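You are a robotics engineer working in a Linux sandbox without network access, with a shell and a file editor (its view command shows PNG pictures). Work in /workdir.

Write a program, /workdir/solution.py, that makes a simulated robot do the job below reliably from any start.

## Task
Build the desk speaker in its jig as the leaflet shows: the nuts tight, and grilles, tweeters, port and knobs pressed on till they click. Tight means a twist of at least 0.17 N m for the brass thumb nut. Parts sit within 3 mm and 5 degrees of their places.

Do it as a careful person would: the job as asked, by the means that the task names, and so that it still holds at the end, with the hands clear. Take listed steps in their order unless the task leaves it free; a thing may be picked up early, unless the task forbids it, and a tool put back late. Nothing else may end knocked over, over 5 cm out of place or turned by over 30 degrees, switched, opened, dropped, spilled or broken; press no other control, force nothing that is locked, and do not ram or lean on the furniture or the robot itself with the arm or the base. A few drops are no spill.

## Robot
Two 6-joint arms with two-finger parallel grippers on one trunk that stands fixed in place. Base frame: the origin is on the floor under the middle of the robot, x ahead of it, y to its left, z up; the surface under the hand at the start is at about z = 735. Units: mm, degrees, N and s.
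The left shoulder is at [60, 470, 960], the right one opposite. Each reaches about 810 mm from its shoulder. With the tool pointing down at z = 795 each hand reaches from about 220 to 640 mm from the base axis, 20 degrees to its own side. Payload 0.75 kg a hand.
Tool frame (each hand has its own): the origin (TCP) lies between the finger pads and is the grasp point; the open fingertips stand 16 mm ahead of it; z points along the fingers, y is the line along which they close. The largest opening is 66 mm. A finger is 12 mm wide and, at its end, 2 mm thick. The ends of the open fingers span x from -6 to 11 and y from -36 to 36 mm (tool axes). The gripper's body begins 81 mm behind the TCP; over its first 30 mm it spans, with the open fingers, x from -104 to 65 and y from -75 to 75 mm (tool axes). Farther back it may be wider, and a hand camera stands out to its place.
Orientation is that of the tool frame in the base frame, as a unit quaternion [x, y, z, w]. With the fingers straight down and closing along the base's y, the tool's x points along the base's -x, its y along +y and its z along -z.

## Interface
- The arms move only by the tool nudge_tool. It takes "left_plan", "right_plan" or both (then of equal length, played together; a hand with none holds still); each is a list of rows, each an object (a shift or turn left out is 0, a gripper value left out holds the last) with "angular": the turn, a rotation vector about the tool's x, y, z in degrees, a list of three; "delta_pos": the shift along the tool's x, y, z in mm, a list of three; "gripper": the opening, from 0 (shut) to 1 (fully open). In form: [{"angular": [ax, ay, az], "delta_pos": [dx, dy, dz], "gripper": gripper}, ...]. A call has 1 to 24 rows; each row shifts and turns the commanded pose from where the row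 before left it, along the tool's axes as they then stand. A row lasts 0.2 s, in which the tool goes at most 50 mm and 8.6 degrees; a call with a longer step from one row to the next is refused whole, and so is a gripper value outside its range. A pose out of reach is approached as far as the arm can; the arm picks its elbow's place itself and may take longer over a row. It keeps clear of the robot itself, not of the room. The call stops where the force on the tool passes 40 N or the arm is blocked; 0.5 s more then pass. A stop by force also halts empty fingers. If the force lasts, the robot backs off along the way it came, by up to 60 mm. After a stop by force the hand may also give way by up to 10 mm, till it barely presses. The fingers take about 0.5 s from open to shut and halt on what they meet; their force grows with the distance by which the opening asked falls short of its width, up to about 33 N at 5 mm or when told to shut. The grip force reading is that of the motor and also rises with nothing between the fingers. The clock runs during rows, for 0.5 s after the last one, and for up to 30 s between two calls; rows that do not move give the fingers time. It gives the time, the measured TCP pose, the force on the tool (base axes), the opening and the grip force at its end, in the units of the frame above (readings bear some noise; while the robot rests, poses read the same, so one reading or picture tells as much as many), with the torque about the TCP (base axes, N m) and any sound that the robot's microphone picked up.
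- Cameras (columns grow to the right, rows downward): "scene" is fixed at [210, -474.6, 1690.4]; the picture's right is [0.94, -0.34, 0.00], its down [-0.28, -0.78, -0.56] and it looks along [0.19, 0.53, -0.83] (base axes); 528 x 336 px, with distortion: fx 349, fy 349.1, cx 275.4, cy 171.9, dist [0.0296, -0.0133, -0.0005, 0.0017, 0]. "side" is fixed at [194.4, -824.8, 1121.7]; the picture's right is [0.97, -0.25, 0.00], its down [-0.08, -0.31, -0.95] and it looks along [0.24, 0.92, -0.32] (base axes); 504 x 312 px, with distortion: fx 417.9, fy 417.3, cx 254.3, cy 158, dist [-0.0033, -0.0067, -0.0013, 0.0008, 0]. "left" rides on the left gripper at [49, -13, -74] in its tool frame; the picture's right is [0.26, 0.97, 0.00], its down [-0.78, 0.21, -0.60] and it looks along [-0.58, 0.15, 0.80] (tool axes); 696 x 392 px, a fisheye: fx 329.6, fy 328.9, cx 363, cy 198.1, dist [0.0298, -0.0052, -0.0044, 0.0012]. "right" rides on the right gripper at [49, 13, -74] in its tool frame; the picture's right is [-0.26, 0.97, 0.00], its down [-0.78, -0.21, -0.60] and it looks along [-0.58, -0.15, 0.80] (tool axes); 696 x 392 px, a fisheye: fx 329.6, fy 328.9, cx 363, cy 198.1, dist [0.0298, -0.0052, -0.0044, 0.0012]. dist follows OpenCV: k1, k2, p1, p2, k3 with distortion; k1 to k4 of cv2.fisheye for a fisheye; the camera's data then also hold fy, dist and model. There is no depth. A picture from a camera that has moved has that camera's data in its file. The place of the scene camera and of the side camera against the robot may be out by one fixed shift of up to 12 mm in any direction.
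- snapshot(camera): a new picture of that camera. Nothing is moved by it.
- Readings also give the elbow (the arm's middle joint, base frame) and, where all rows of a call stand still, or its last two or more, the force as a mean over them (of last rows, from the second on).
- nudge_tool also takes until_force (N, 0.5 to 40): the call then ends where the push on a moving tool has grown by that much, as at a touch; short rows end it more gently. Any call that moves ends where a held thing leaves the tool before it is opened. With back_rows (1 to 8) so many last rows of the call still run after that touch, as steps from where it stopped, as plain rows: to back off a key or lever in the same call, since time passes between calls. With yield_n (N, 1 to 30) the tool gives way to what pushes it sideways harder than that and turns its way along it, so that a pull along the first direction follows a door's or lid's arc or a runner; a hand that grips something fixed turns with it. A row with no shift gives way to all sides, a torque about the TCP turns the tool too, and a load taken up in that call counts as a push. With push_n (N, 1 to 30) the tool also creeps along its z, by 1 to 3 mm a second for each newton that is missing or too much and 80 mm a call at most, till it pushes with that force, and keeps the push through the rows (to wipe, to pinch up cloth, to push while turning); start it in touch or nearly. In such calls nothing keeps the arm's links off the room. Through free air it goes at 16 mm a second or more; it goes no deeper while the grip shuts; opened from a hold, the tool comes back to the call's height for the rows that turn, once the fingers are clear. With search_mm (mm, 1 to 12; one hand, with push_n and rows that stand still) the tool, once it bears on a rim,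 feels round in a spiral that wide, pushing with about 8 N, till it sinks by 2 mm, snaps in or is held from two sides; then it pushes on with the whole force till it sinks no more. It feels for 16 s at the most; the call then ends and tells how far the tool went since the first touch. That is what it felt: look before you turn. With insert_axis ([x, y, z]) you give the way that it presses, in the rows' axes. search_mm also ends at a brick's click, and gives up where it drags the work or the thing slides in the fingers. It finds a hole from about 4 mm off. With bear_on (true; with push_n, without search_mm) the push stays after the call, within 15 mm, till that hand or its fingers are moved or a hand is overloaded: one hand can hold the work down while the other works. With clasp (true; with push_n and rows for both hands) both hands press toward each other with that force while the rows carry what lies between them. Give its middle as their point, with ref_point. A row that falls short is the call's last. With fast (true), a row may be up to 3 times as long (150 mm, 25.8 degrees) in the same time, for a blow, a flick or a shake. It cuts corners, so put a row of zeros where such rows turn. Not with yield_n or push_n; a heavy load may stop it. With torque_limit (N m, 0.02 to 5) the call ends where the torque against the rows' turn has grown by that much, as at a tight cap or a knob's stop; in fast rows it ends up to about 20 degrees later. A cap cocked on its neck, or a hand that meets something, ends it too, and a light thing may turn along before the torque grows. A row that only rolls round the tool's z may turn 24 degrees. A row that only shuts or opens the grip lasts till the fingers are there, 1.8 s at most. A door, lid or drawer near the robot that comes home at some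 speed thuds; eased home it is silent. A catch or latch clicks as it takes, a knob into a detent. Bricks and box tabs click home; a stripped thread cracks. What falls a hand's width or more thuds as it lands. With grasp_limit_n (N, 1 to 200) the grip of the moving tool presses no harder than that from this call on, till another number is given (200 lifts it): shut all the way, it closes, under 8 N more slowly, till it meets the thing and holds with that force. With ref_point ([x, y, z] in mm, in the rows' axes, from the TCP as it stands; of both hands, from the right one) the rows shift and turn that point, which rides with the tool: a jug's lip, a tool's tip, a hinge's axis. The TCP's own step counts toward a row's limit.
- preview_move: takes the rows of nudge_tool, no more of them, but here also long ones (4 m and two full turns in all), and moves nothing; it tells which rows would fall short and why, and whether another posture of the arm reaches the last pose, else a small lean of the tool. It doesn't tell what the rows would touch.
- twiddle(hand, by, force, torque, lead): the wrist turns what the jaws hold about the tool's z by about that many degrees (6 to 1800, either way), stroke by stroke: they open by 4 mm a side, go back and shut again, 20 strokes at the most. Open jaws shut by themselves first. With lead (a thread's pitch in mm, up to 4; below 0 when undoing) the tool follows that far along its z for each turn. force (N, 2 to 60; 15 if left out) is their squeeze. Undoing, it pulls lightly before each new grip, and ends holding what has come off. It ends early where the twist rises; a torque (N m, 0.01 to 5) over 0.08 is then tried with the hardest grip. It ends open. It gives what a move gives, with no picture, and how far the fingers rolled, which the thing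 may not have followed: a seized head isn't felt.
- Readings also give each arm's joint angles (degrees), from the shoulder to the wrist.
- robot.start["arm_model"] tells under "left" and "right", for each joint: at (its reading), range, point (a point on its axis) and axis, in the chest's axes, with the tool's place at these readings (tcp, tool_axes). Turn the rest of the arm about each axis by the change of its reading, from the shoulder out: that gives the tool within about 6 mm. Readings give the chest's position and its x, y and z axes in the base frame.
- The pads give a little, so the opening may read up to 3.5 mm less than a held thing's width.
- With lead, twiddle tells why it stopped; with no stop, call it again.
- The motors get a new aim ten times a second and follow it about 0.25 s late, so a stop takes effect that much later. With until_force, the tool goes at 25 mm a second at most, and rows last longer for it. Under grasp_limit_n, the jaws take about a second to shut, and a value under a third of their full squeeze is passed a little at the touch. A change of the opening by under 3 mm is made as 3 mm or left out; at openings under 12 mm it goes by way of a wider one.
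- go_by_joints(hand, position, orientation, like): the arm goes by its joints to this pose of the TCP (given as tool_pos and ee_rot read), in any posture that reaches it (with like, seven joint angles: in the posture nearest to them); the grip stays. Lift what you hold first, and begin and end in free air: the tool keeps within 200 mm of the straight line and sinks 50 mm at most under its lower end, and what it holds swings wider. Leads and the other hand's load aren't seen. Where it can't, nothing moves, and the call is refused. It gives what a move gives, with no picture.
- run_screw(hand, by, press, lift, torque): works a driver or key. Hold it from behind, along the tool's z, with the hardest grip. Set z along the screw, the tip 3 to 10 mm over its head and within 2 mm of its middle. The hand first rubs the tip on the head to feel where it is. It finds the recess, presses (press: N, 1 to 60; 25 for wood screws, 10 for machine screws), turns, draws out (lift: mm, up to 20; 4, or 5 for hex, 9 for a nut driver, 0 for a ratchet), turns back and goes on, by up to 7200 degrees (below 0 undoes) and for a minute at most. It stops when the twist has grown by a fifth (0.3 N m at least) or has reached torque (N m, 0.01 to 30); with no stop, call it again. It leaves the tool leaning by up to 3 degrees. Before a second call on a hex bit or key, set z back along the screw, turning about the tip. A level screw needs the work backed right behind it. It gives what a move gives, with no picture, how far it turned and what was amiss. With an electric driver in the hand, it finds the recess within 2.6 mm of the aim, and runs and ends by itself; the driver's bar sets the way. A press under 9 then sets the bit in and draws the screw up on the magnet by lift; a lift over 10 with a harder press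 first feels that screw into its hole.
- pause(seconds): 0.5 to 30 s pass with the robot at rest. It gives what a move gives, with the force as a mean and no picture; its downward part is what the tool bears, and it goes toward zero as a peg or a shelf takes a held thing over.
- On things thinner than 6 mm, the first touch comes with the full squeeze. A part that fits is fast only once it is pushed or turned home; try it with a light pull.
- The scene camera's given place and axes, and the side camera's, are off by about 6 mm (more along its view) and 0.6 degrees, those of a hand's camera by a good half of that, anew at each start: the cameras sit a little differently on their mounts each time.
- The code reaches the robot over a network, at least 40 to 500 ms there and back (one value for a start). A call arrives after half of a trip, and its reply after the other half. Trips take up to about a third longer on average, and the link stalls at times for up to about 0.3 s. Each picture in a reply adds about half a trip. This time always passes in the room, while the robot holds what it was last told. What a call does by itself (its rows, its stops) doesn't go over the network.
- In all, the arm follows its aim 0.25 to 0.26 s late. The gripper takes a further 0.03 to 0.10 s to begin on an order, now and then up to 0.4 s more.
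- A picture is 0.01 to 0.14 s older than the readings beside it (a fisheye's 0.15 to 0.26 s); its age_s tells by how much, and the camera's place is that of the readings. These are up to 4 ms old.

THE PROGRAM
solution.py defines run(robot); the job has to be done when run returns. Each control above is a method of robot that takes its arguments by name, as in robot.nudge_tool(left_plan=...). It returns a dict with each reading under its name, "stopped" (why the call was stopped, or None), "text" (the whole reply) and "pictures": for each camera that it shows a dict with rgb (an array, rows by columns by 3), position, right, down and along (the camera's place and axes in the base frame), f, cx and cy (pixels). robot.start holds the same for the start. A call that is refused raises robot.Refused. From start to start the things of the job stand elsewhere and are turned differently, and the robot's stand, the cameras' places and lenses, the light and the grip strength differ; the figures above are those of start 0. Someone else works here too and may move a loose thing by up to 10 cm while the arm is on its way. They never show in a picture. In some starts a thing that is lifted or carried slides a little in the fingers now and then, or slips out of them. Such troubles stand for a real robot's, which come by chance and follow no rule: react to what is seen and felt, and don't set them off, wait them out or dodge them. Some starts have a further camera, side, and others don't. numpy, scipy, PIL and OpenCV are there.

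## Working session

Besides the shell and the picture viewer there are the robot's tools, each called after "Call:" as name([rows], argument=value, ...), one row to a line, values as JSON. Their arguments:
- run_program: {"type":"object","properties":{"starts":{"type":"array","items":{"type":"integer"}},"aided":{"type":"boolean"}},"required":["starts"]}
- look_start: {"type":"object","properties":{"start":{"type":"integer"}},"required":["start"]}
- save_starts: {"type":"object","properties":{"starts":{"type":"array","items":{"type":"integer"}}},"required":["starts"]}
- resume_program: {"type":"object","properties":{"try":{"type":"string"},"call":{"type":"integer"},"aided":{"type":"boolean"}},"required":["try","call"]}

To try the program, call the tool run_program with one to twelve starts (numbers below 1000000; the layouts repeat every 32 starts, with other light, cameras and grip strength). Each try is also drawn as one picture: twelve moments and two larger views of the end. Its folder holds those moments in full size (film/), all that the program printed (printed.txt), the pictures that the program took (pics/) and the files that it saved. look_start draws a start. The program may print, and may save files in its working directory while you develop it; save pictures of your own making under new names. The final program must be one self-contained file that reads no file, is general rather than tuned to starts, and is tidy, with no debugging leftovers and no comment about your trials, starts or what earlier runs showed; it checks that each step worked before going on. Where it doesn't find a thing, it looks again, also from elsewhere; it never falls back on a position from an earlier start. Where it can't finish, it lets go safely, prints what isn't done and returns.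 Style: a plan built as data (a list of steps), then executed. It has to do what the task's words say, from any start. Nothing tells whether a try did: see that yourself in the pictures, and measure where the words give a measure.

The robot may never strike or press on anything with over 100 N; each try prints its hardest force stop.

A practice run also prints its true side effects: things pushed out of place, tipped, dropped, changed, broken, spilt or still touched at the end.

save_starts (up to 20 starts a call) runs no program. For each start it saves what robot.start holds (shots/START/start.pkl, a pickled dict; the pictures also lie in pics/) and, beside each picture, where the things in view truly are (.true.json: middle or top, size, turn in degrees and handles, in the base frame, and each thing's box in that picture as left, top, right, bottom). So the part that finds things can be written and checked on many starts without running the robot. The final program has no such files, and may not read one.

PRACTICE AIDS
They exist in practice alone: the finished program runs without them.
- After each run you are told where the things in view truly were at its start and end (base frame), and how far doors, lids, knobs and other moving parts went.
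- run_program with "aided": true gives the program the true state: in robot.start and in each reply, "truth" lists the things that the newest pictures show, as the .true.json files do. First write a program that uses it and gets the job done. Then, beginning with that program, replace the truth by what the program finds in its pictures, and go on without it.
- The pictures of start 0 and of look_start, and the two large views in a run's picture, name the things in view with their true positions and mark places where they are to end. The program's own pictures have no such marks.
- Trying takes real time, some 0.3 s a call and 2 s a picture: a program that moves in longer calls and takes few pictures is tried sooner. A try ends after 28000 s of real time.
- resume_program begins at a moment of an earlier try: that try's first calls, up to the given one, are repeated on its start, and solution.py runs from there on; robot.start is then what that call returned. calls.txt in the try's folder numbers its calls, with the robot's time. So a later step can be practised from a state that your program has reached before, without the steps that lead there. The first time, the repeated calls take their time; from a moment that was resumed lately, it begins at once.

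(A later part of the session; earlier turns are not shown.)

View /workdir/tmp/m0.png

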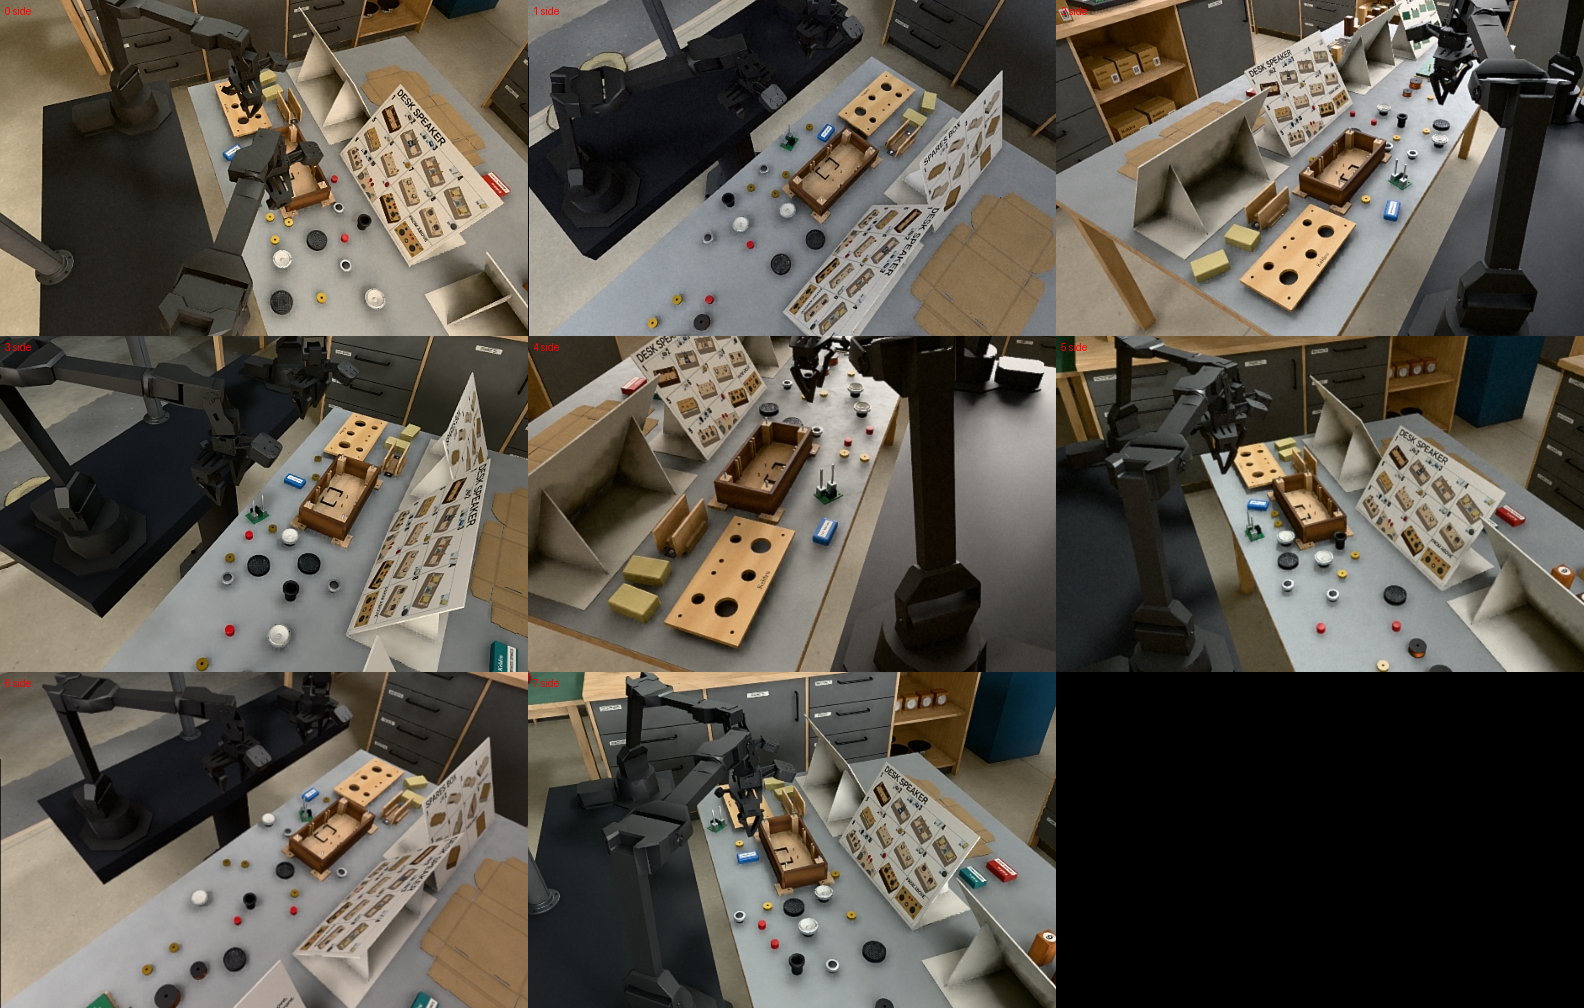

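View /workdir/tmp/m1.png

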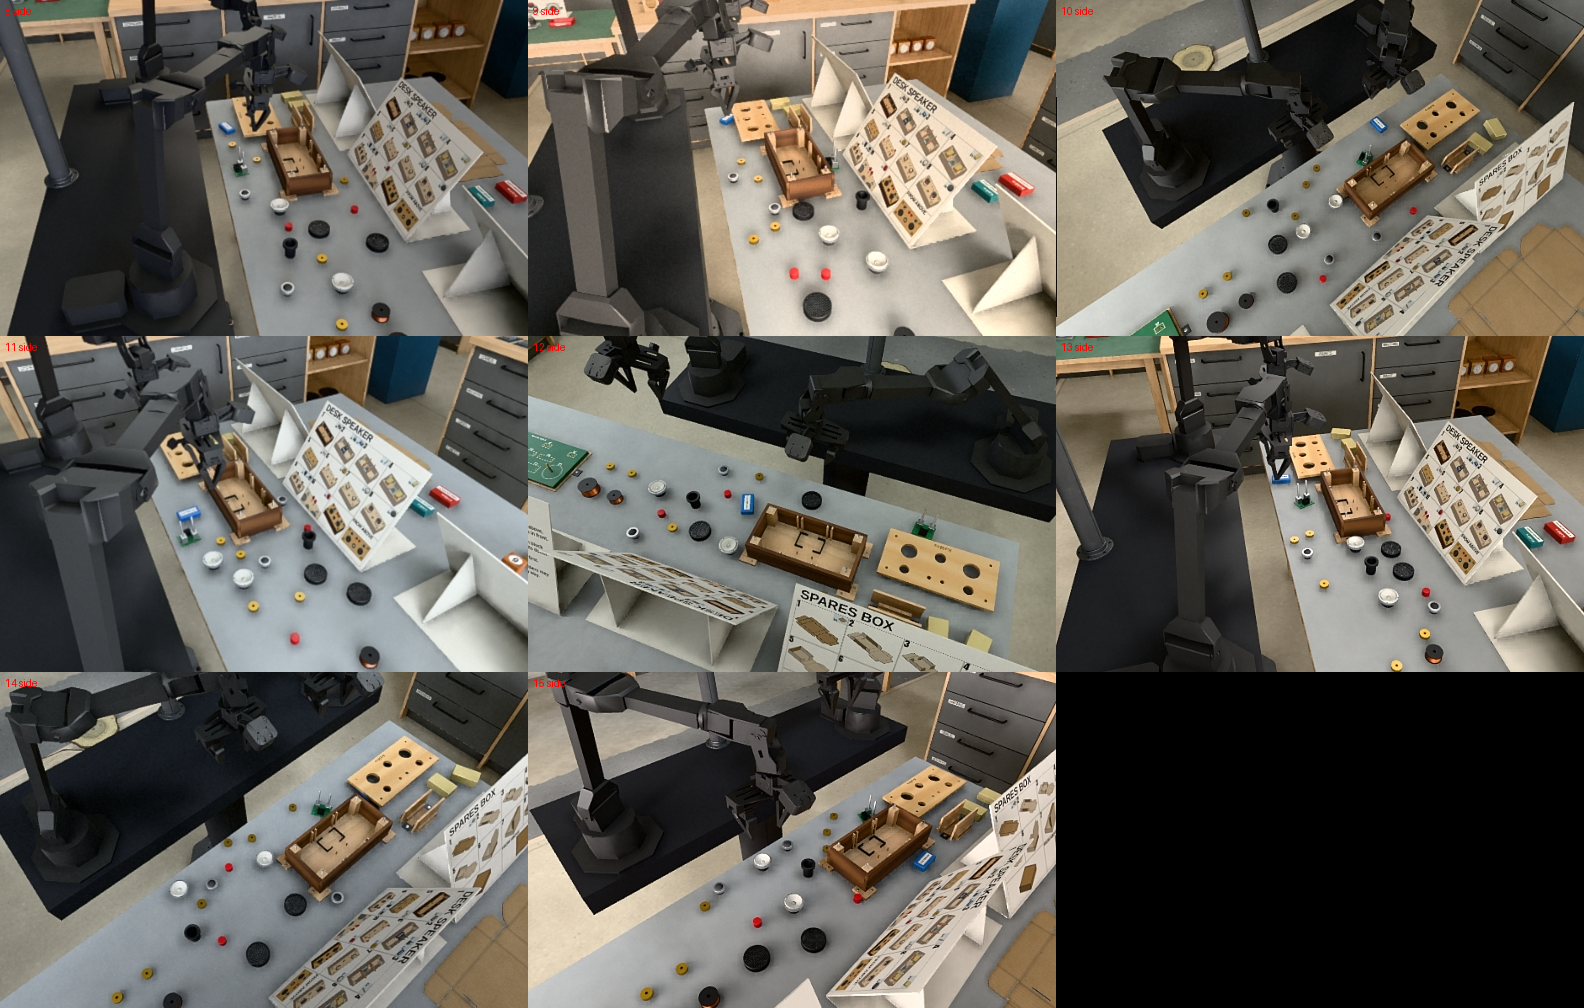

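```bash
cd /workdir && cat > tmp/truths.py <<'E'
import json,glob,collections
def things(s):
    out={}
    for f in glob.glob(f'/workdir/shots/{s}/pics/*.true.json'):
        for t in json.load(open(f))['things']:
            out[(t['name'],tuple(t['centre']))]=t
    return list(out.values())
if __name__=='__main__':
    by=collections.defaultdict(list)
    for s in range(32):
        for t in things(s): by[t['name']].append((s,t))
    for n,l in by.items():
        import numpy as np
        c=np.array([t['centre'] for s,t in l])
        print(n,len(l),'min',c.min(0),'max',c.max(0),'sizes',collections.Counter(tuple(t['size']) for s,t in l).most_common(4), set(k for s,t in l for k in t))
    for n in ['front baffle','control amplifier','battery pack','ply divider','damping pad']:
        print(n,[(s,*map(int,t['centre']),int(t['yaw'])) for s,t in by[n]])
E
python3 tmp/truths.py; ls shots/*/pics/000_side.png | wc -l
```

```text
battery pack 32 min [ 250. -185.  744.] max [591. 463. 744.] sizes [((66.0, 37.0, 19.0), 32)] {'box', 'size', 'centre', 'tilt', 'foot_top_z', 'yaw', 'name'}
control amplifier 32 min [ 285. -157.  775.] max [593. 324. 775.] sizes [((56.0, 44.0, 81.0), 32)] {'box', 'size', 'centre', 'tilt', 'foot_top_z', 'yaw', 'name'}
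ply divider 64 min [498. 185. 770.] max [642. 385. 770.] sizes [((121.0, 6.0, 60.0), 64)] {'box', 'size', 'centre', 'tilt', 'foot_top_z', 'yaw', 'name'}
damping pad 64 min [510. 297. 749.] max [638. 605. 749.] sizes [((46.0, 78.0, 28.0), 64)] {'box', 'size', 'centre', 'tilt', 'foot_top_z', 'yaw', 'name'}
front baffle 32 min [360. 258. 759.] max [460. 458. 759.] sizes [((280.0, 140.0, 9.0), 32)] {'box', 'size', 'centre', 'tilt', 'foot_top_z', 'yaw', 'name'}
full range driver 64 min [ 298. -466.  751.] max [649. 128. 751.] sizes [((51.0, 51.0, 31.0), 64)] {'box', 'size', 'centre', 'tilt', 'foot_top_z', 'yaw', 'name'}
brass thumb nut 128 min [ 261. -437.  741.] max [656. 298. 741.] sizes [((25.0, 25.0, 13.0), 128)] {'box', 'size', 'centre', 'tilt', 'foot_top_z', 'yaw', 'name'}
driver grille 64 min [ 301. -536.  742.] max [690. -19. 742.] sizes [((59.0, 59.0, 15.0), 64)] {'box', 'size', 'centre', 'tilt', 'foot_top_z', 'yaw', 'name'}
small tweeter 32 min [ 269. -573.  747.] max [658.  48. 747.] sizes [((33.0, 33.0, 25.0), 32)] {'box', 'size', 'centre', 'tilt', 'foot_top_z', 'yaw', 'name'}
front baffle [(0, 410, 458, 759, -90), (1, 410, 408, 759, -90), (2, 460, 408, 759, -90), (3, 410, 358, 759, -90), (4, 410, 358, 759, -90), (5, 460, 358, 759, -90), (6, 460, 358, 759, -90), (7, 410, 408, 759, -90), (8, 410, 358, 759, -90), (9, 410, 408, 759, -90), (10, 410, 408, 759, -90), (11, 410, 408, 759, -90), (12, 410, 358, 759, -90), (13, 460, 458, 759, -90), (14, 410, 408, 759, -90), (15, 410, 408, 759, -90), (16, 410, 258, 759, -90), (17, 460, 358, 759, -90), (18, 410, 308, 759, -90), (19, 460, 408, 759, -90), (20, 410, 408, 759, -90), (21, 410, 258, 759, -90), (22, 410, 408, 759, -90), (23, 360, 408, 759, -90), (24, 460, 458, 759, -90), (25, 460, 358, 759, -90), (26, 460, 358, 759,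 -90), (27, 410, 308, 759, -90), (28, 460, 358, 759, -90), (29, 410, 358, 759, -90), (30, 460, 358, 759, -90), (31, 410, 458, 759, -90)]
control amplifier [(0, 321, 65, 775, -80), (1, 285, 70, 775, 104), (2, 370, 28, 775, -17), (3, 291, -143, 775, -112), (4, 316, 55, 775, -126), (5, 344, 0, 775, 95), (6, 394, 58, 775, 143), (7, 288, 324, 775, -146), (8, 299, 56, 775, -80), (9, 593, 73, 775, -102), (10, 363, 77, 775, -64), (11, 289, 13, 775, -175), (12, 299, 304, 775, 85), (13, 388, 198, 775, 22), (14, 360, 140, 775, 30), (15, 359, 175, 775, -23), (16, 336, -33, 775, 164), (17, 410, 107, 775, -109), (18, 360, -70, 775, 92), (19, 390, 156, 775, -137), (20, 334, 128, 775, -162), (21, 357, 29, 775, -101), (22, 343, 59, 775, 154), (23, 308, 62, 775, 124), (24, 401, 128, 775, 153), (25, 373, 151, 775, -80), (26, 375, -12, 775, -119), (27, 340, -20, 775, 114), (28, 402, 59, 775, -119), (29, 294, 210, 775, 178), (30, 349, -157, 775, 62), (31, 350, 152, 775, -173)]
battery pack [(0, 319, 266, 744, 20), (1, 357, 185, 744, 99), (2, 338, 158, 744, 105), (3, 321, 40, 744, -2), (4, 285, 182, 744, -94), (5, 395, 128, 744, 147), (6, 336, 148, 744, 89), (7, 348, 116, 744, 177), (8, 294, 311, 744, -69), (9, 320, 463, 744, -139), (10, 282, 215, 744, 180), (11, 318, 103, 744, 1), (12, 397, -185, 744, 24), (13, 333, 344, 744, -6), (14, 404, 293, 744, 171), (15, 591, 143, 744, 95), (16, 357, 44, 744, -6), (17, 400, -66, 744, -128), (18, 299, 113, 744, 156), (19, 368, 321, 744, 76), (20, 307, 322, 744, -19), (21, 292, 120, 744, -111), (22, 336, 215, 744, -120), (23, 250, 385, 744, -81), (24, 327, 392, 744, -70), (25, 334, 289, 744, -5), (26, 345, 317, 744, -41), (27, 295, 278, 744, -54), (28, 352, 359, 744, -80), (29, 290, 346, 744, -104), (30, 388, 4, 744, 147), (31, 311, 261, 744, 136)]
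ply divider [(0, 548, 385, 770, -90), (0, 592, 385, 770, -90), (1, 548, 335, 770, -90), (1, 592, 335, 770, -90), (2, 598, 335, 770, -90), (2, 642, 335, 770, -90), (3, 548, 285, 770, -90), (3, 592, 285, 770, -90), (4, 548, 285, 770, -90), (4, 592, 285, 770, -90), (5, 598, 285, 770, -90), (5, 642, 285, 770, -90), (6, 598, 285, 770, -90), (6, 642, 285, 770, -90), (7, 548, 335, 770, -90), (7, 592, 335, 770, -90), (8, 548, 285, 770, -90), (8, 592, 285, 770, -90), (9, 548, 335, 770, -90), (9, 592, 335, 770, -90), (10, 548, 335, 770, -90), (10, 592, 335, 770, -90), (11, 548, 335, 770, -90), (11, 592, 335, 770, -90), (12, 548, 285, 770, -90), (12, 592, 285, 770, -90), (13, 598, 385, 770, -90), (13, 642, 385, 770, -90), (14, 548, 335, 770, -90), (14, 592, 335, 770, -90), (15, 548, 335, 770, -90), (15, 592, 335, 770, -90), (16, 548, 185, 770, -90), (16, 592, 185, 770, -90), (17, 598, 285, 770, -90), (17, 642, 285, 770, -90), (18, 548, 235, 770, -90), (18, 592, 235, 770, -90), (19, 598, 335, 770, -90), (19, 642, 335, 770, -90), (20, 548, 335, 770, -90), (20, 592, 335, 770, -90), (21, 548, 185, 770, -90), (21, 592, 185, 770, -90), (22, 548, 335, 770, -90), (22, 592, 335, 770, -90), (23, 498, 335, 770, -90), (23, 542, 335, 770, -90), (24, 598, 385, 770, -90), (24, 642, 385, 770, -90), (25, 598, 285, 770, -90), (25, 642, 285, 770, -90), (26, 598, 285, 770, -90), (26, 642, 285, 770, -90), (27, 548, 235, 770, -90), (27, 592, 235, 770, -90), (28, 598, 285, 770, -90), (28, 642, 285, 770, -90), (29, 548, 285, 770, -90), (29, 592, 285, 770, -90), (30, 598, 285, 770, -90), (30, 642, 285, 770, -90), (31, 548, 385, 770, -90), (31, 592, 385, 770, -90)]
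damping pad [(0, 545, 579, 749, 102), (0, 541, 491, 749, -81), (1, 544, 543, 749, -154), (1, 549, 447, 749, -84), (2, 621, 547, 749, -29), (2, 615, 444, 749, -81), (3, 569, 490, 749, 172), (3, 549, 390, 749, -93), (4, 561, 473, 749, -94), (4, 581, 401, 749, -83), (5, 612, 474, 749, 99), (5, 603, 395, 749, -79), (6, 590, 486, 749, -34), (6, 631, 392, 749, -87), (7, 549, 521, 749, -99), (7, 571, 440, 749, -82), (8, 580, 479, 749, -86), (8, 588, 402, 749, -89), (9, 541, 523, 749, -90), (9, 577, 447, 749, -83), (10, 565, 537, 749, 67), (10, 571, 442, 749, -84), (11, 549, 531, 749, -177), (11, 567, 441, 749, -96), (12, 581, 474, 749, 78), (12, 580, 389, 749, -83), (13, 622, 605, 749, 67), (13, 631, 503, 749, -173), (14, 573, 561, 749, 109), (14, 547, 474, 749, -89), (15, 578, 543, 749, -92), (15, 565, 438, 749, -88), (16, 544, 387, 749, -104), (16, 545, 297, 749, -84), (17, 590, 490, 749, -97), (17, 615, 394, 749, -98), (18, 549, 451, 749, -117), (18, 536, 362, 749, -85), (19, 610, 529, 749, -64), (19, 610, 448, 749, -86), (20, 570, 533, 749, -168), (20, 568, 438, 749, -92), (21, 549, 398, 749, -92), (21, 549, 319, 749, -107), (22, 567, 546, 749, -131), (22, 566, 458, 749, -89), (23, 518, 540, 749, -86), (23, 510, 454, 749, -105), (24, 592, 583, 749, -120), (24, 601, 501, 749, -87), (25, 620, 490, 749, 81), (25, 588, 407, 749, -82), (26, 638, 481, 749, -90), (26, 587, 416, 749, -88), (27, 584, 416, 749, -87), (27, 557, 349, 749, -88), (28, 592, 503, 749, -97), (28, 611, 420, 749, 109), (29, 562, 479, 749, 79), (29, 544, 399, 749, -106), (30, 631, 481, 749, -78), (30, 632, 405, 749, -79), (31, 569, 586, 749, -132), (31, 546, 487, 749, -85)]
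32
```

```bash
cd /workdir && cat > tmp/geo.py <<'E'
import numpy as np, cv2, json
from scipy.spatial.transform import Rotation as Rot
def loadcam(f):
    p=json.load(open(f.replace('.png','.json')))
    p={k:(np.array(v) if isinstance(v,list) else v) for k,v in p.items()}
    p['rgb']=cv2.imread(f)[...,::-1].copy()
    return p
def KK(p): return np.array([[p['f'],0,p['cx']],[0,p.get('fy',p['f']),p['cy']],[0,0,1.]])
def RR(p): return np.array([p['right'],p['down'],p['along']]).T
def rays(p,uv):
    uv=np.asarray(uv,float).reshape(-1,1,2)
    if p.get('model')=='fisheye': n=cv2.fisheye.undistortPoints(uv,KK(p),np.array(p['dist']))
    else: n=cv2.undistortPoints(uv,KK(p),np.array(p['dist']))
    n=n.reshape(-1,2); d=np.c_[n,np.ones(len(n))]@RR(p).T
    return d/np.linalg.norm(d,axis=1)[:,None]
def onz(p,uv,z):
    d=rays(p,uv); return p['position']+d*((z-p['position'][2])/d[:,2])[:,None]
def tri(ps,uvs):
    A=np.zeros((3,3));b=np.zeros(3)
    for p,uv in zip(ps,uvs):
        d=rays(p,uv)[0]; M=np.eye(3)-np.outer(d,d); A+=M;b+=M@p['position']
    return np.linalg.solve(A,b)
E
cd tmp; python3 -c "
from geo import *
np.set_printoptions(suppress=True,precision=0)
a=loadcam('../shots/0/pics/000_scene.png');b=loadcam('../shots/0/pics/000_side.png')
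print(onz(a,np.array([(1020,462),(1230,798)])/3,735))
print(tri([a,b],[np.array((1200,255))/3,np.array((1180,208))/3]))
print(onz(a,np.array([(880,595),(990,565),(880,372)])/3,800))
print(tri([a,b],[np.array((990,565))/3,np.array((950,503))/3]))
print(tri([a,b],[np.array((897,22))/3,np.array((868,168))/3]))
print(onz(a,np.array([(860,208),(990,432),(565,262),(1210,108)])/3,735))
"
```

```text
[[ 666.  133.  735.]
 [ 676. -287.  735.]]
[808. 132. 998.]
[[435.  -9. 800.]
 [551. -15. 800.]
 [542. 262. 800.]]
[546. -19. 808.]
[689. 603. 995.]
[[ 651.  605.  735.]
 [ 653.  185.  735.]
 [ 247.  637.  735.]
 [1219.  634.  735.]]
```

```bash
cd /workdir && cat > solution.py <<'E'
import numpy as np, time, pickle
from scipy.spatial.transform import Rotation as Rot
np.set_printoptions(suppress=True,precision=1,linewidth=200)
DOWN=np.diag([-1.,1,-1])
def ori(yaw=0,pitch=0):
    return Rot.from_euler('z',yaw,degrees=True).as_matrix()@Rot.from_euler('y',-pitch,degrees=True).as_matrix()@DOWN
def run(robot):
    r=robot.start
    cmd={h:(np.array(r[h+'_tool_pos']),Rot.from_quat(r[h+'_ee_rot']).as_matrix()) for h in('left','right')}
    def go(h,p,R,g=None):
        p0,R0=cmd[h]; p=np.array(p,float)
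        rv=Rot.from_matrix(R0.T@R).as_rotvec()
        n=int(max(1,np.ceil(np.linalg.norm(p-p0)/30),np.ceil(np.degrees(np.linalg.norm(rv))/7)))
        rows=[];Rc=R0
        for i in range(n):
            rows.append({'delta_pos':list(Rc.T@(p-p0)/n),'angular':list(np.degrees(rv)/n)})
            if g is not None: rows[-1]['gripper']=g
            Rc=Rc@Rot.from_rotvec(rv/n).as_matrix()
        t=time.time()
        r=robot.nudge_tool(**{h+'_plan':rows})
        cmd[h]=(p,R)
        Rm=Rot.from_quat(r[h+'_ee_rot']).as_matrix()
        print(h,'t',r['time'],'err',np.array(r[h+'_tool_pos'])-p,np.degrees(Rot.from_matrix(Rm@R.T).as_rotvec()),'F',r[h+'_force'],r['stopped'],list(r.get('pictures',{})),round(time.time()-t,2))
        return r
    def snap(c):
        t=time.time()
        r=robot.snapshot(camera=c); print('snap',c,r.get('time'),round(time.time()-t,2)); return r
    r=go('left',[365,300,1014],ori())
    print(r['text']); print(list(r))
    r=snap('left'); print(r['text']); print(list(r))
    for y in (40,-77,-190):
        r=go('right',[570,y,1000],ori(15,50)); snap('right')
        r=go('right',[570,y,915],ori(15,45)); snap('right')
    r=go('right',[400,-200,1000],ori())
    r=go('right',[400,-200,1000],ori())
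    print(robot.pause(seconds=1)['text'])
    for p,yaw in (([470,200,950],0),([490,130,900],-15),([490,60,900],-15),([490,130,900],75),([490,130,900],-105),([420,300,900],-15),([560,350,900],-15),([430,450,900],-15),([560,500,900],-15),([340,100,900],-15)):
        go('left',p,ori(yaw)); snap('left')
    print(robot.preview_move(left_plan=[{'delta_pos':[-400,0,0]}])['text'])
E
```

```text
(no output)
```

Call:
run_program(starts=[0], aided=true)

```text
start 0: the program crashed; ended at 25 s after 26 calls; force stops 0; side effects: none; picture: runs/003_start0/film.png
truly, at the start (base frame, mm): battery pack middle [319.0, 266.0, 744.0], turned 20.0 degrees; control amplifier middle [321.0, 65.0, 775.0], turned -80.0 degrees; ply divider middle [548.0, 385.0, 770.0], turned -90.0 degrees; damping pad middle [545.0, 579.0, 749.0], turned 102.0 degrees; ply divider middle [592.0, 385.0, 770.0], turned -90.0 degrees; damping pad middle [541.0, 491.0, 749.0], turned -81.0 degrees; front baffle middle [410.0, 458.0, 759.0], turned -90.0 degrees; full range driver middle [528.0, -330.0, 751.0], turned -145.0 degrees; full range driver middle [341.0, -150.0, 751.0], turned -66.0 degrees; brass thumb nut middle [355.0, -9.0, 741.0], turned -10.0 degrees; brass thumb nut middle [402.0, -45.0, 741.0], turned -98.0 degrees; brass thumb nut middle [403.0, -278.0, 741.0], turned 38.0 degrees; brass thumb nut middle [344.0, -84.0, 741.0], turned -163.0 degrees; driver grille middle [301.0, -252.0, 742.0], turned -19.0 degrees; driver grille middle [458.0, -125.0, 742.0], turned 176.0 degrees; small tweeter middle [500.0, -223.0, 747.0], turned -67.0 degrees
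truly, at the end (base frame, mm): battery pack middle [319.0, 266.0, 744.0], turned 20.0 degrees; control amplifier middle [321.0, 65.0, 775.0], turned -80.0 degrees; ply divider middle [548.0, 385.0, 770.0], turned -90.0 degrees; damping pad middle [545.0, 579.0, 749.0], turned 102.0 degrees; ply divider middle [592.0, 385.0, 770.0], turned -90.0 degrees; damping pad middle [541.0, 491.0, 749.0], turned -81.0 degrees; front baffle middle [410.0, 458.0, 759.0], turned -90.0 degrees; full range driver middle [528.0, -330.0, 751.0], turned -145.0 degrees; full range driver middle [341.0, -150.0, 751.0], turned -66.0 degrees; brass thumb nut middle [355.0, -9.0, 741.0], turned -10.0 degrees; brass thumb nut middle [402.0, -45.0, 741.0], turned -98.0 degrees; brass thumb nut middle [403.0, -278.0, 741.0], turned 38.0 degrees; brass thumb nut middle [344.0, -84.0, 741.0], turned -163.0 degrees; driver grille middle [301.0, -252.0, 742.0], turned -19.0 degrees; driver grille middle [458.0, -125.0, 742.0], turned 176.0 degrees; small tweeter middle [500.0, -223.0, 747.0], turned -67.0 degrees
-1.8  7.4 -1.8] F [10.3, 14.0, -0.3] None [] 2.12
snap right None 3.71
right t 7.1 err [-34.  -14.1 -10.9] [-1.3  8.  -2.2] F [7.9, 8.6, 0.1] None [] 2.47
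snap right None 2.7
right t 8.5 err [-45.9 -16.4   6.4] [-0.2  6.6 -2.1] F [2.0, 1.3, 2.8] None [] 2.26
snap right None 2.76
right t 10.3 err [-37.6 -14.8  -5.9] [-1.1  7.8 -2.3] F [7.6, 5.9, -0.3] None [] 2.45
snap right None 3.59
right t 11.7 err [-49.8 -15.4   9.4] [-0.1  6.8 -1.9] F [0.7, 1.2, 2.7] None [] 2.26
snap right None 2.71
right t 13.9 err [-38.5 -13.5  13.7] [-1.6  7.7 -1.7] F [0.4, 0.9, -4.4] None [] 3.67
right t 14.8 err [-39.2 -12.8  14.4] [-1.5  7.8 -1.7] F [1.6, 1.9, -2.8] None [] 1.21
time: 16.4
left_tool_pos: [366.1, 298.7, 1011.5]
left_ee_rot: [-0.003, 1.0, 0.002, -0.004]
left_force: [3.7, -2.0, 0.2]
left_mean force: [3.73, -2.27, 0.17]
left_torque: [0.05, 0.07, 0.03]
left_width: 66.0
left_grip_force: 0.1
left_joint angles: [29.2, -0.6, 0.0, 100.1, 0.1, 81.1, 29.4]
left_elbow: [108.9, 442.1, 1260.9]
right_tool_pos: [360.8, -212.7, 1014.9]
right_ee_rot: [0.015, 0.997, -0.012, -0.068]
right_force: [1.1, 2.0, -1.9]
right_mean force: [1.66, 1.2, -2.25]
right_torque: [-0.06, -0.03, 0.0]
right_width: 66.0
right_grip_force: 0.1
right_joint angles: [38.6, 12.0, 0.0, 83.3, 3.9, 91.6, 40.1]
right_elbow: [153.9, -395.0, 1240.9]
chest position: [0.0, -0.0, 960.1]
chest axes: [[1.0, 0.0, 0.0], [0.0, 1.0, 0.0], [0.0, 0.0, 1.0]]
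left t 18.2 err [-2.4 -0.2  1.6] [0.1 0.1 0.1] F [-7.6, 5.3, -1.7] None [] 4.15
snap left None 2.81
left t 19.6 err [-1.6  0.3  1.8] [0.  0.2 0.3] F [-9.4, 7.8, -0.9] None [] 1.9
snap left None 2.93
left t 21.2 err [-0.7  7.7  0. ] [-0.1  0.  -0.2] F [-8.6, 5.9, -0.6] None [] 1.97
snap left None 2.71
left t 24.6 err [ -0.5   8.8 -12.4] [ 0.6  0.9 -0.3] F [7.9, -6.2, -2.2] None [] 5.92
snap left None 3.95
Traceback (most recent call last):
  File "solution.py", line 38, in run
    go('left',p,ori(yaw)); snap('left')
    ~~^^^^^^^^^^^^^^^^^^^
  File "solution.py", line 20, in go
    r=robot.nudge_tool(**{h+'_plan':rows})
Refused: the rows must be a list of 1 to 24 entries
```

```bash
cd /workdir && ls runs/003_start0 runs/003_start0/pics; head -c 3500 runs/003_start0/printed.txt; cat runs/003_start0/calls.txt | head -8 | cut -c1-300
```

```text
runs/003_start0:
calls.txt
film
film.png
pics
printed.txt
solution.py

runs/003_start0/pics:
000_left.json
000_left.png
000_right.json
000_right.png
000_scene.json
000_scene.png
000_side.json
000_side.png
002_left.json
002_left.png
004_right.json
004_right.png
007_right.json
007_right.png
009_right.json
009_right.png
011_right.json
011_right.png
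014_right.json
014_right.png
016_right.json
016_right.png
022_left.json
022_left.png
024_left.json
024_left.png
026_left.json
026_left.png
029_left.json
029_left.png
left t 1.4 err [ 2.1 -2.2 -2.4] [0.2 0.5 0.3] F [6.8, -3.8, 2.4] None [] 2.44
time: 1.4
left_tool_pos: [367.1, 297.8, 1011.6]
left_ee_rot: [-0.003, 1.0, 0.002, -0.004]
left_force: [6.8, -3.8, 2.4]
left_torque: [0.06, 0.1, 0.02]
left_width: 66.0
left_grip_force: 0.0
left_joint angles: [29.2, -0.3, 0.0, 99.7, 0.1, 81.2, 29.4]
left_elbow: [111.0, 441.9, 1260.0]
right_tool_pos: [343.2, -78.0, 986.6]
right_ee_rot: [-0.002, 1.0, -0.008, -0.004]
right_force: [-0.8, -0.2, -0.1]
right_torque: [0.16, -0.02, 0.01]
right_width: 66.0
right_grip_force: 0.0
right_joint angles: [54.2, 26.6, 0.0, 66.4, -0.1, 88.1, 54.0]
right_elbow: [169.8, -318.2, 1202.1]
left joints allow a turn about the tool's z of: [200.0, -140.0]
chest position: [0.0, -0.0, 960.1]
chest axes: [[1.0, 0.0, 0.0], [0.0, 1.0, 0.0], [0.0, 0.0, 1.0]]
['stopped', 'text', 'time', 'left_tool_pos', 'left_ee_rot', 'left_force', 'left_torque', 'left_width', 'left_grip_force', 'left_joint angles', 'left_elbow', 'right_tool_pos', 'right_ee_rot', 'right_force', 'right_torque', 'right_width', 'right_grip_force', 'right_joint angles', 'right_elbow', "left joints allow a turn about the tool's z of", 'chest position', 'chest axes', 'truth', 'pictures']
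snap left None 4.37
taken
['stopped', 'text', 'taken', 'truth', 'pictures']
right t 3.9 err [-33.2 -15.1   1.4] [-0.6  7.3 -1.6] F [-3.0, -4.2, -0.1] None [] 4.41
snap right None 3.46
right t 5.3 err [-43.3 -17.5 -12.1] [-1.8  7.4 -1.8] F [10.3, 14.0, -0.3] None [] 2.12
snap right None 3.71
right t 7.1 err [-34.  -14.1 -10.9] [-1.3  8.  -2.2] F [7.9, 8.6, 0.1] None [] 2.47
snap right None 2.7
right t 8.5 err [-45.9 -16.4   6.4] [-0.2  6.6 -2.1] F [2.0, 1.3, 2.8] None [] 2.26
snap right None 2.76
right t 10.3 err [-37.6 -14.8  -5.9] [-1.1  7.8 -2.3] F [7.6, 5.9, -0.3] None [] 2.45
snap right None 3.59
right t 11.7 err [-49.8 -15.4   9.4] [-0.1  6.8 -1.9] F [0.7, 1.2, 2.7] None [] 2.26
snap right None 2.71
right t 13.9 err [-38.5 -13.5  13.7] [-1.6  7.7 -1.7] F [0.4, 0.9, -4.4] None [] 3.67
right t 14.8 err [-39.2 -12.8  14.4] [-1.5  7.8 -1.7] F [1.6, 1.9, -2.8] None [] 1.21
time: 16.4
left_tool_pos: [366.1, 298.7, 1011.5]
left_ee_rot: [-0.003, 1.0, 0.002, -0.004]
left_force: [3.7, -2.0, 0.2]
left_mean force: [3.73, -2.27, 0.17]
left_torque: [0.05, 0.07, 0.03]
left_width: 66.0
left_grip_force: 0.1
left_joint angles: [29.2, -0.6, 0.0, 100.1, 0.1, 81.1, 29.4]
left_elbow: [108.9, 442.1, 1260.9]
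right_tool_pos: [360.8, -212.7, 1014.9]
right_ee_rot: [0.015, 0.997, -0.012, -0.068]
right_force: [1.1, 2.0, -1.9]
right_mean force: [1.66, 1.2, -2.25]
right_torque: [-0.06, -0.03, 0.0]
right_width: 66.0
right_grip_force: 0.1
right_joint angles: [38.6, 12.0, 0.0, 83.3, 3.9, 91.6, 40.1]
right_elbow: [153.9, -395.0, 1240.9]
chest position: [0.0, -0.0, 960.1]
chest axes: [[1.0, 0.0, 0.0], [0.0, 1.0, 0.0], [0.0, 0.0, 1.0]]
left t 18.2 err [-2.4 -0.2  1.6] [0.1 0.1 0.1] F [-7.6, 5.3, -1.7] None [] 4.15
snap left None 2.81
left t 19.6 err [-1.6  0.3  1.8] [0.  0.2 0.3] F [-9.4, 7.8, -0.9] None [] 1.9
snap left None 2.93
left t 21.2 err [-0.7  7.7  0. ] [-0.1  0.  -0.2] F [-8.6, 5.9, -0.6] None [] 1.97
snap left None 2.71
left t 24.6 err [ -0.5   8.8 -12.4] [ 0.6  0.9 -0.3] F [7.9, -6.2, -2.2] None [] 5.92
snap left None 3.95
Traceback (most recent call last):
1 1.4 s nudge_tool
2 1.5 s snapshot
3 3.9 s nudge_tool
4 4.0 s snapshot
5 5.3 s nudge_tool
6 5.4 s snapshot
7 7.1 s nudge_tool
8 7.2 s snapshot
```

View /workdir/runs/003_start0/film.png

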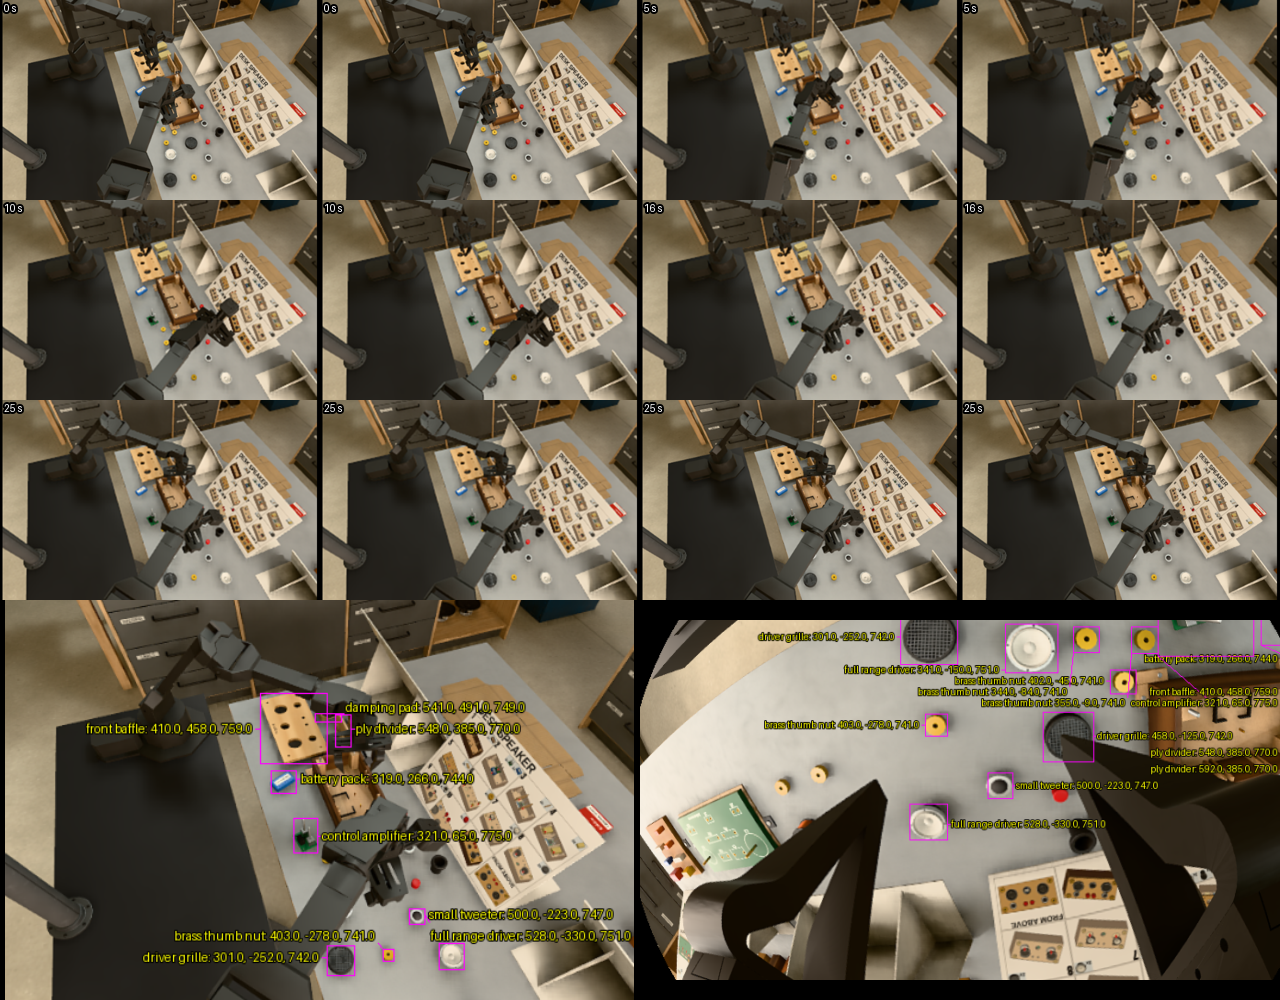

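```bash
cd /workdir/tmp && cat >> geo.py <<'E'
def proj(p,X):
    Xc=(np.asarray(X,float).reshape(-1,3)-p['position'])@RR(p)
    if p.get('model')=='fisheye':
        r=np.hypot(Xc[:,0],Xc[:,1]); th=np.arctan2(r,Xc[:,2]); k=p['dist']
        td=th*(1+k[0]*th**2+k[1]*th**4+k[2]*th**6+k[3]*th**8); s=td/np.maximum(r,1e-9)
        return np.c_[p['cx']+p['f']*s*Xc[:,0],p['cy']+p['fy']*s*Xc[:,1]]
    return cv2.projectPoints(Xc,np.zeros(3),np.zeros(3),KK(p),np.array(p['dist'],float))[0].reshape(-1,2)
def ortho(p,o,u,v,w,h,s):
    g=np.stack(np.meshgrid(np.arange(w*s)/s,np.arange(h*s)/s),-1)
    X=np.array(o)+g[...,:1]*np.array(u)+g[...,1:]*np.array(v)
    uv=proj(p,X).reshape(g.shape).astype(np.float32)
    return cv2.remap(p['rgb'],uv[...,0],uv[...,1],cv2.INTER_CUBIC)
def save(f,im): cv2.imwrite(f,im[...,::-1])
E
python3 -c "
from geo import *
ims=[loadcam(f'../runs/003_start0/pics/{n:03d}_right.png')['rgb'][::-1,::-1] for n in (4,7,9,11,14,16)]
save('a.png',np.vstack([np.hstack(ims[i:i+2]) for i in (0,2,4)]))
"
```

```text
(no output)
```

View /workdir/tmp/a.png

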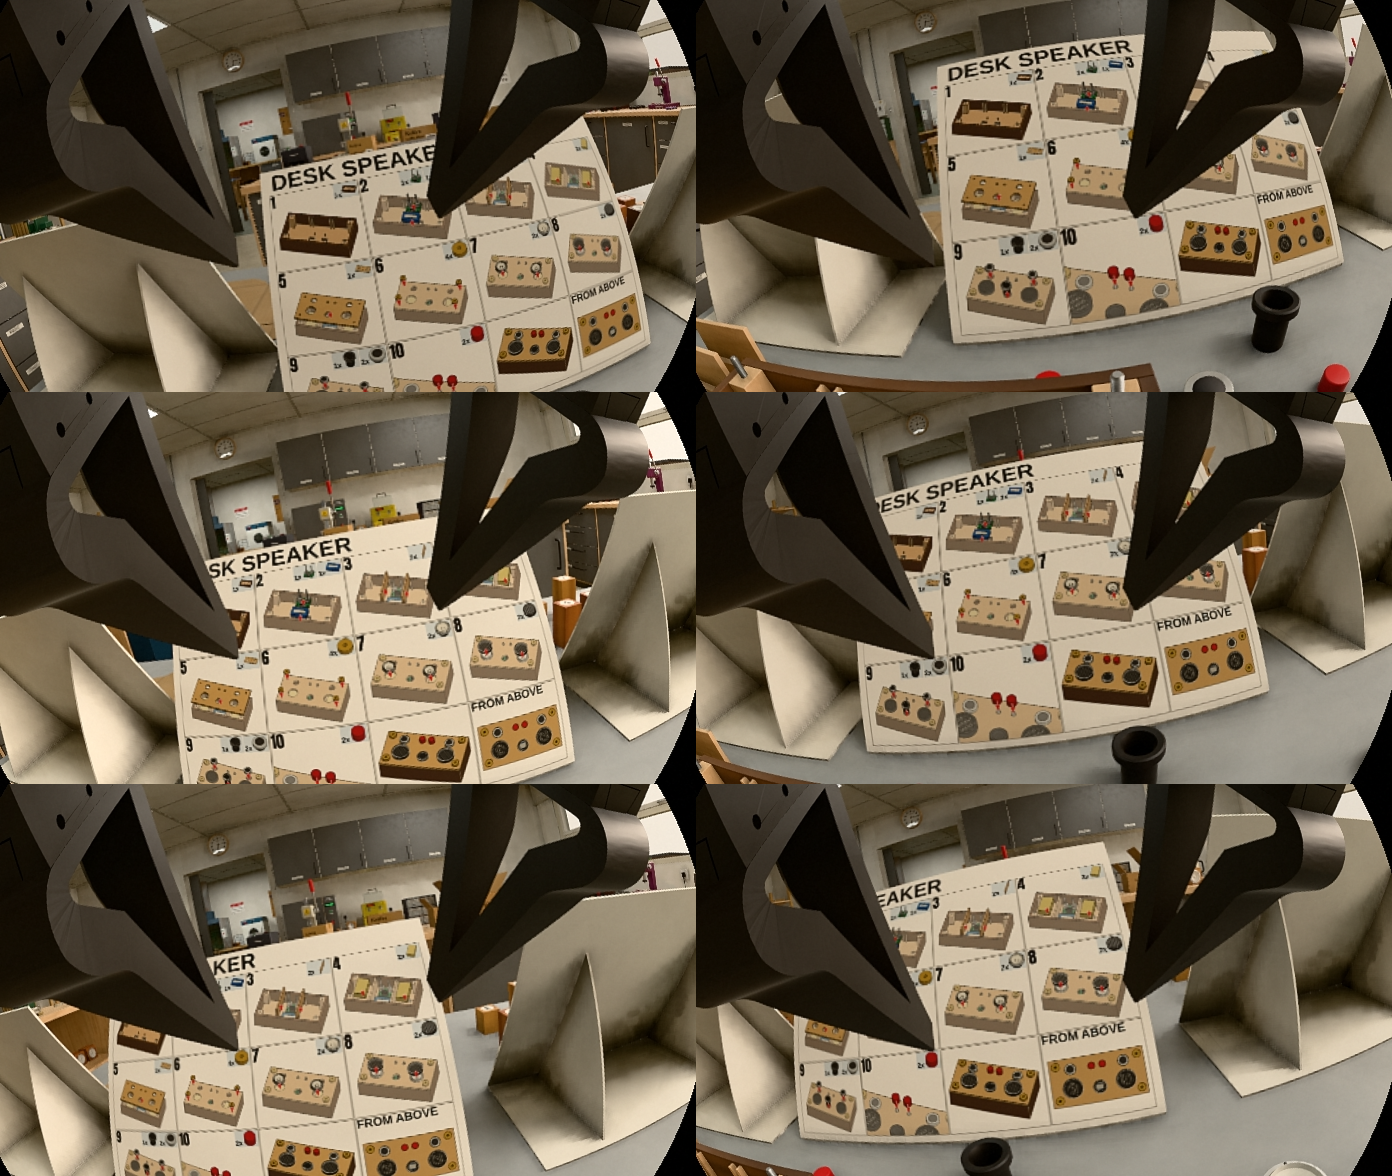

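```bash
cd /workdir/tmp && python3 -c "
from geo import *
ims=[loadcam(f'../runs/003_start0/pics/{n:03d}_left.png')['rgb'] for n in (22,24,26,29)]
save('a.png',np.vstack([np.hstack(ims[i:i+2]) for i in (0,2)]))
"; cat ../runs/003_start0/pics/024_left.json
```

```text
{"position": [439.8, 130.1, 976.5], "right": [-0.0021, 1.0, -0.0012], "down": [0.8044, 0.0024, 0.594], "along": [0.594, 0.0003, -0.8044], "f": 329.6, "cx": 363.0, "cy": 198.1, "fy": 328.9, "dist": [0.0298, -0.0052, -0.0044, 0.0012], "model": "fisheye", "age_s": 0.2}
```

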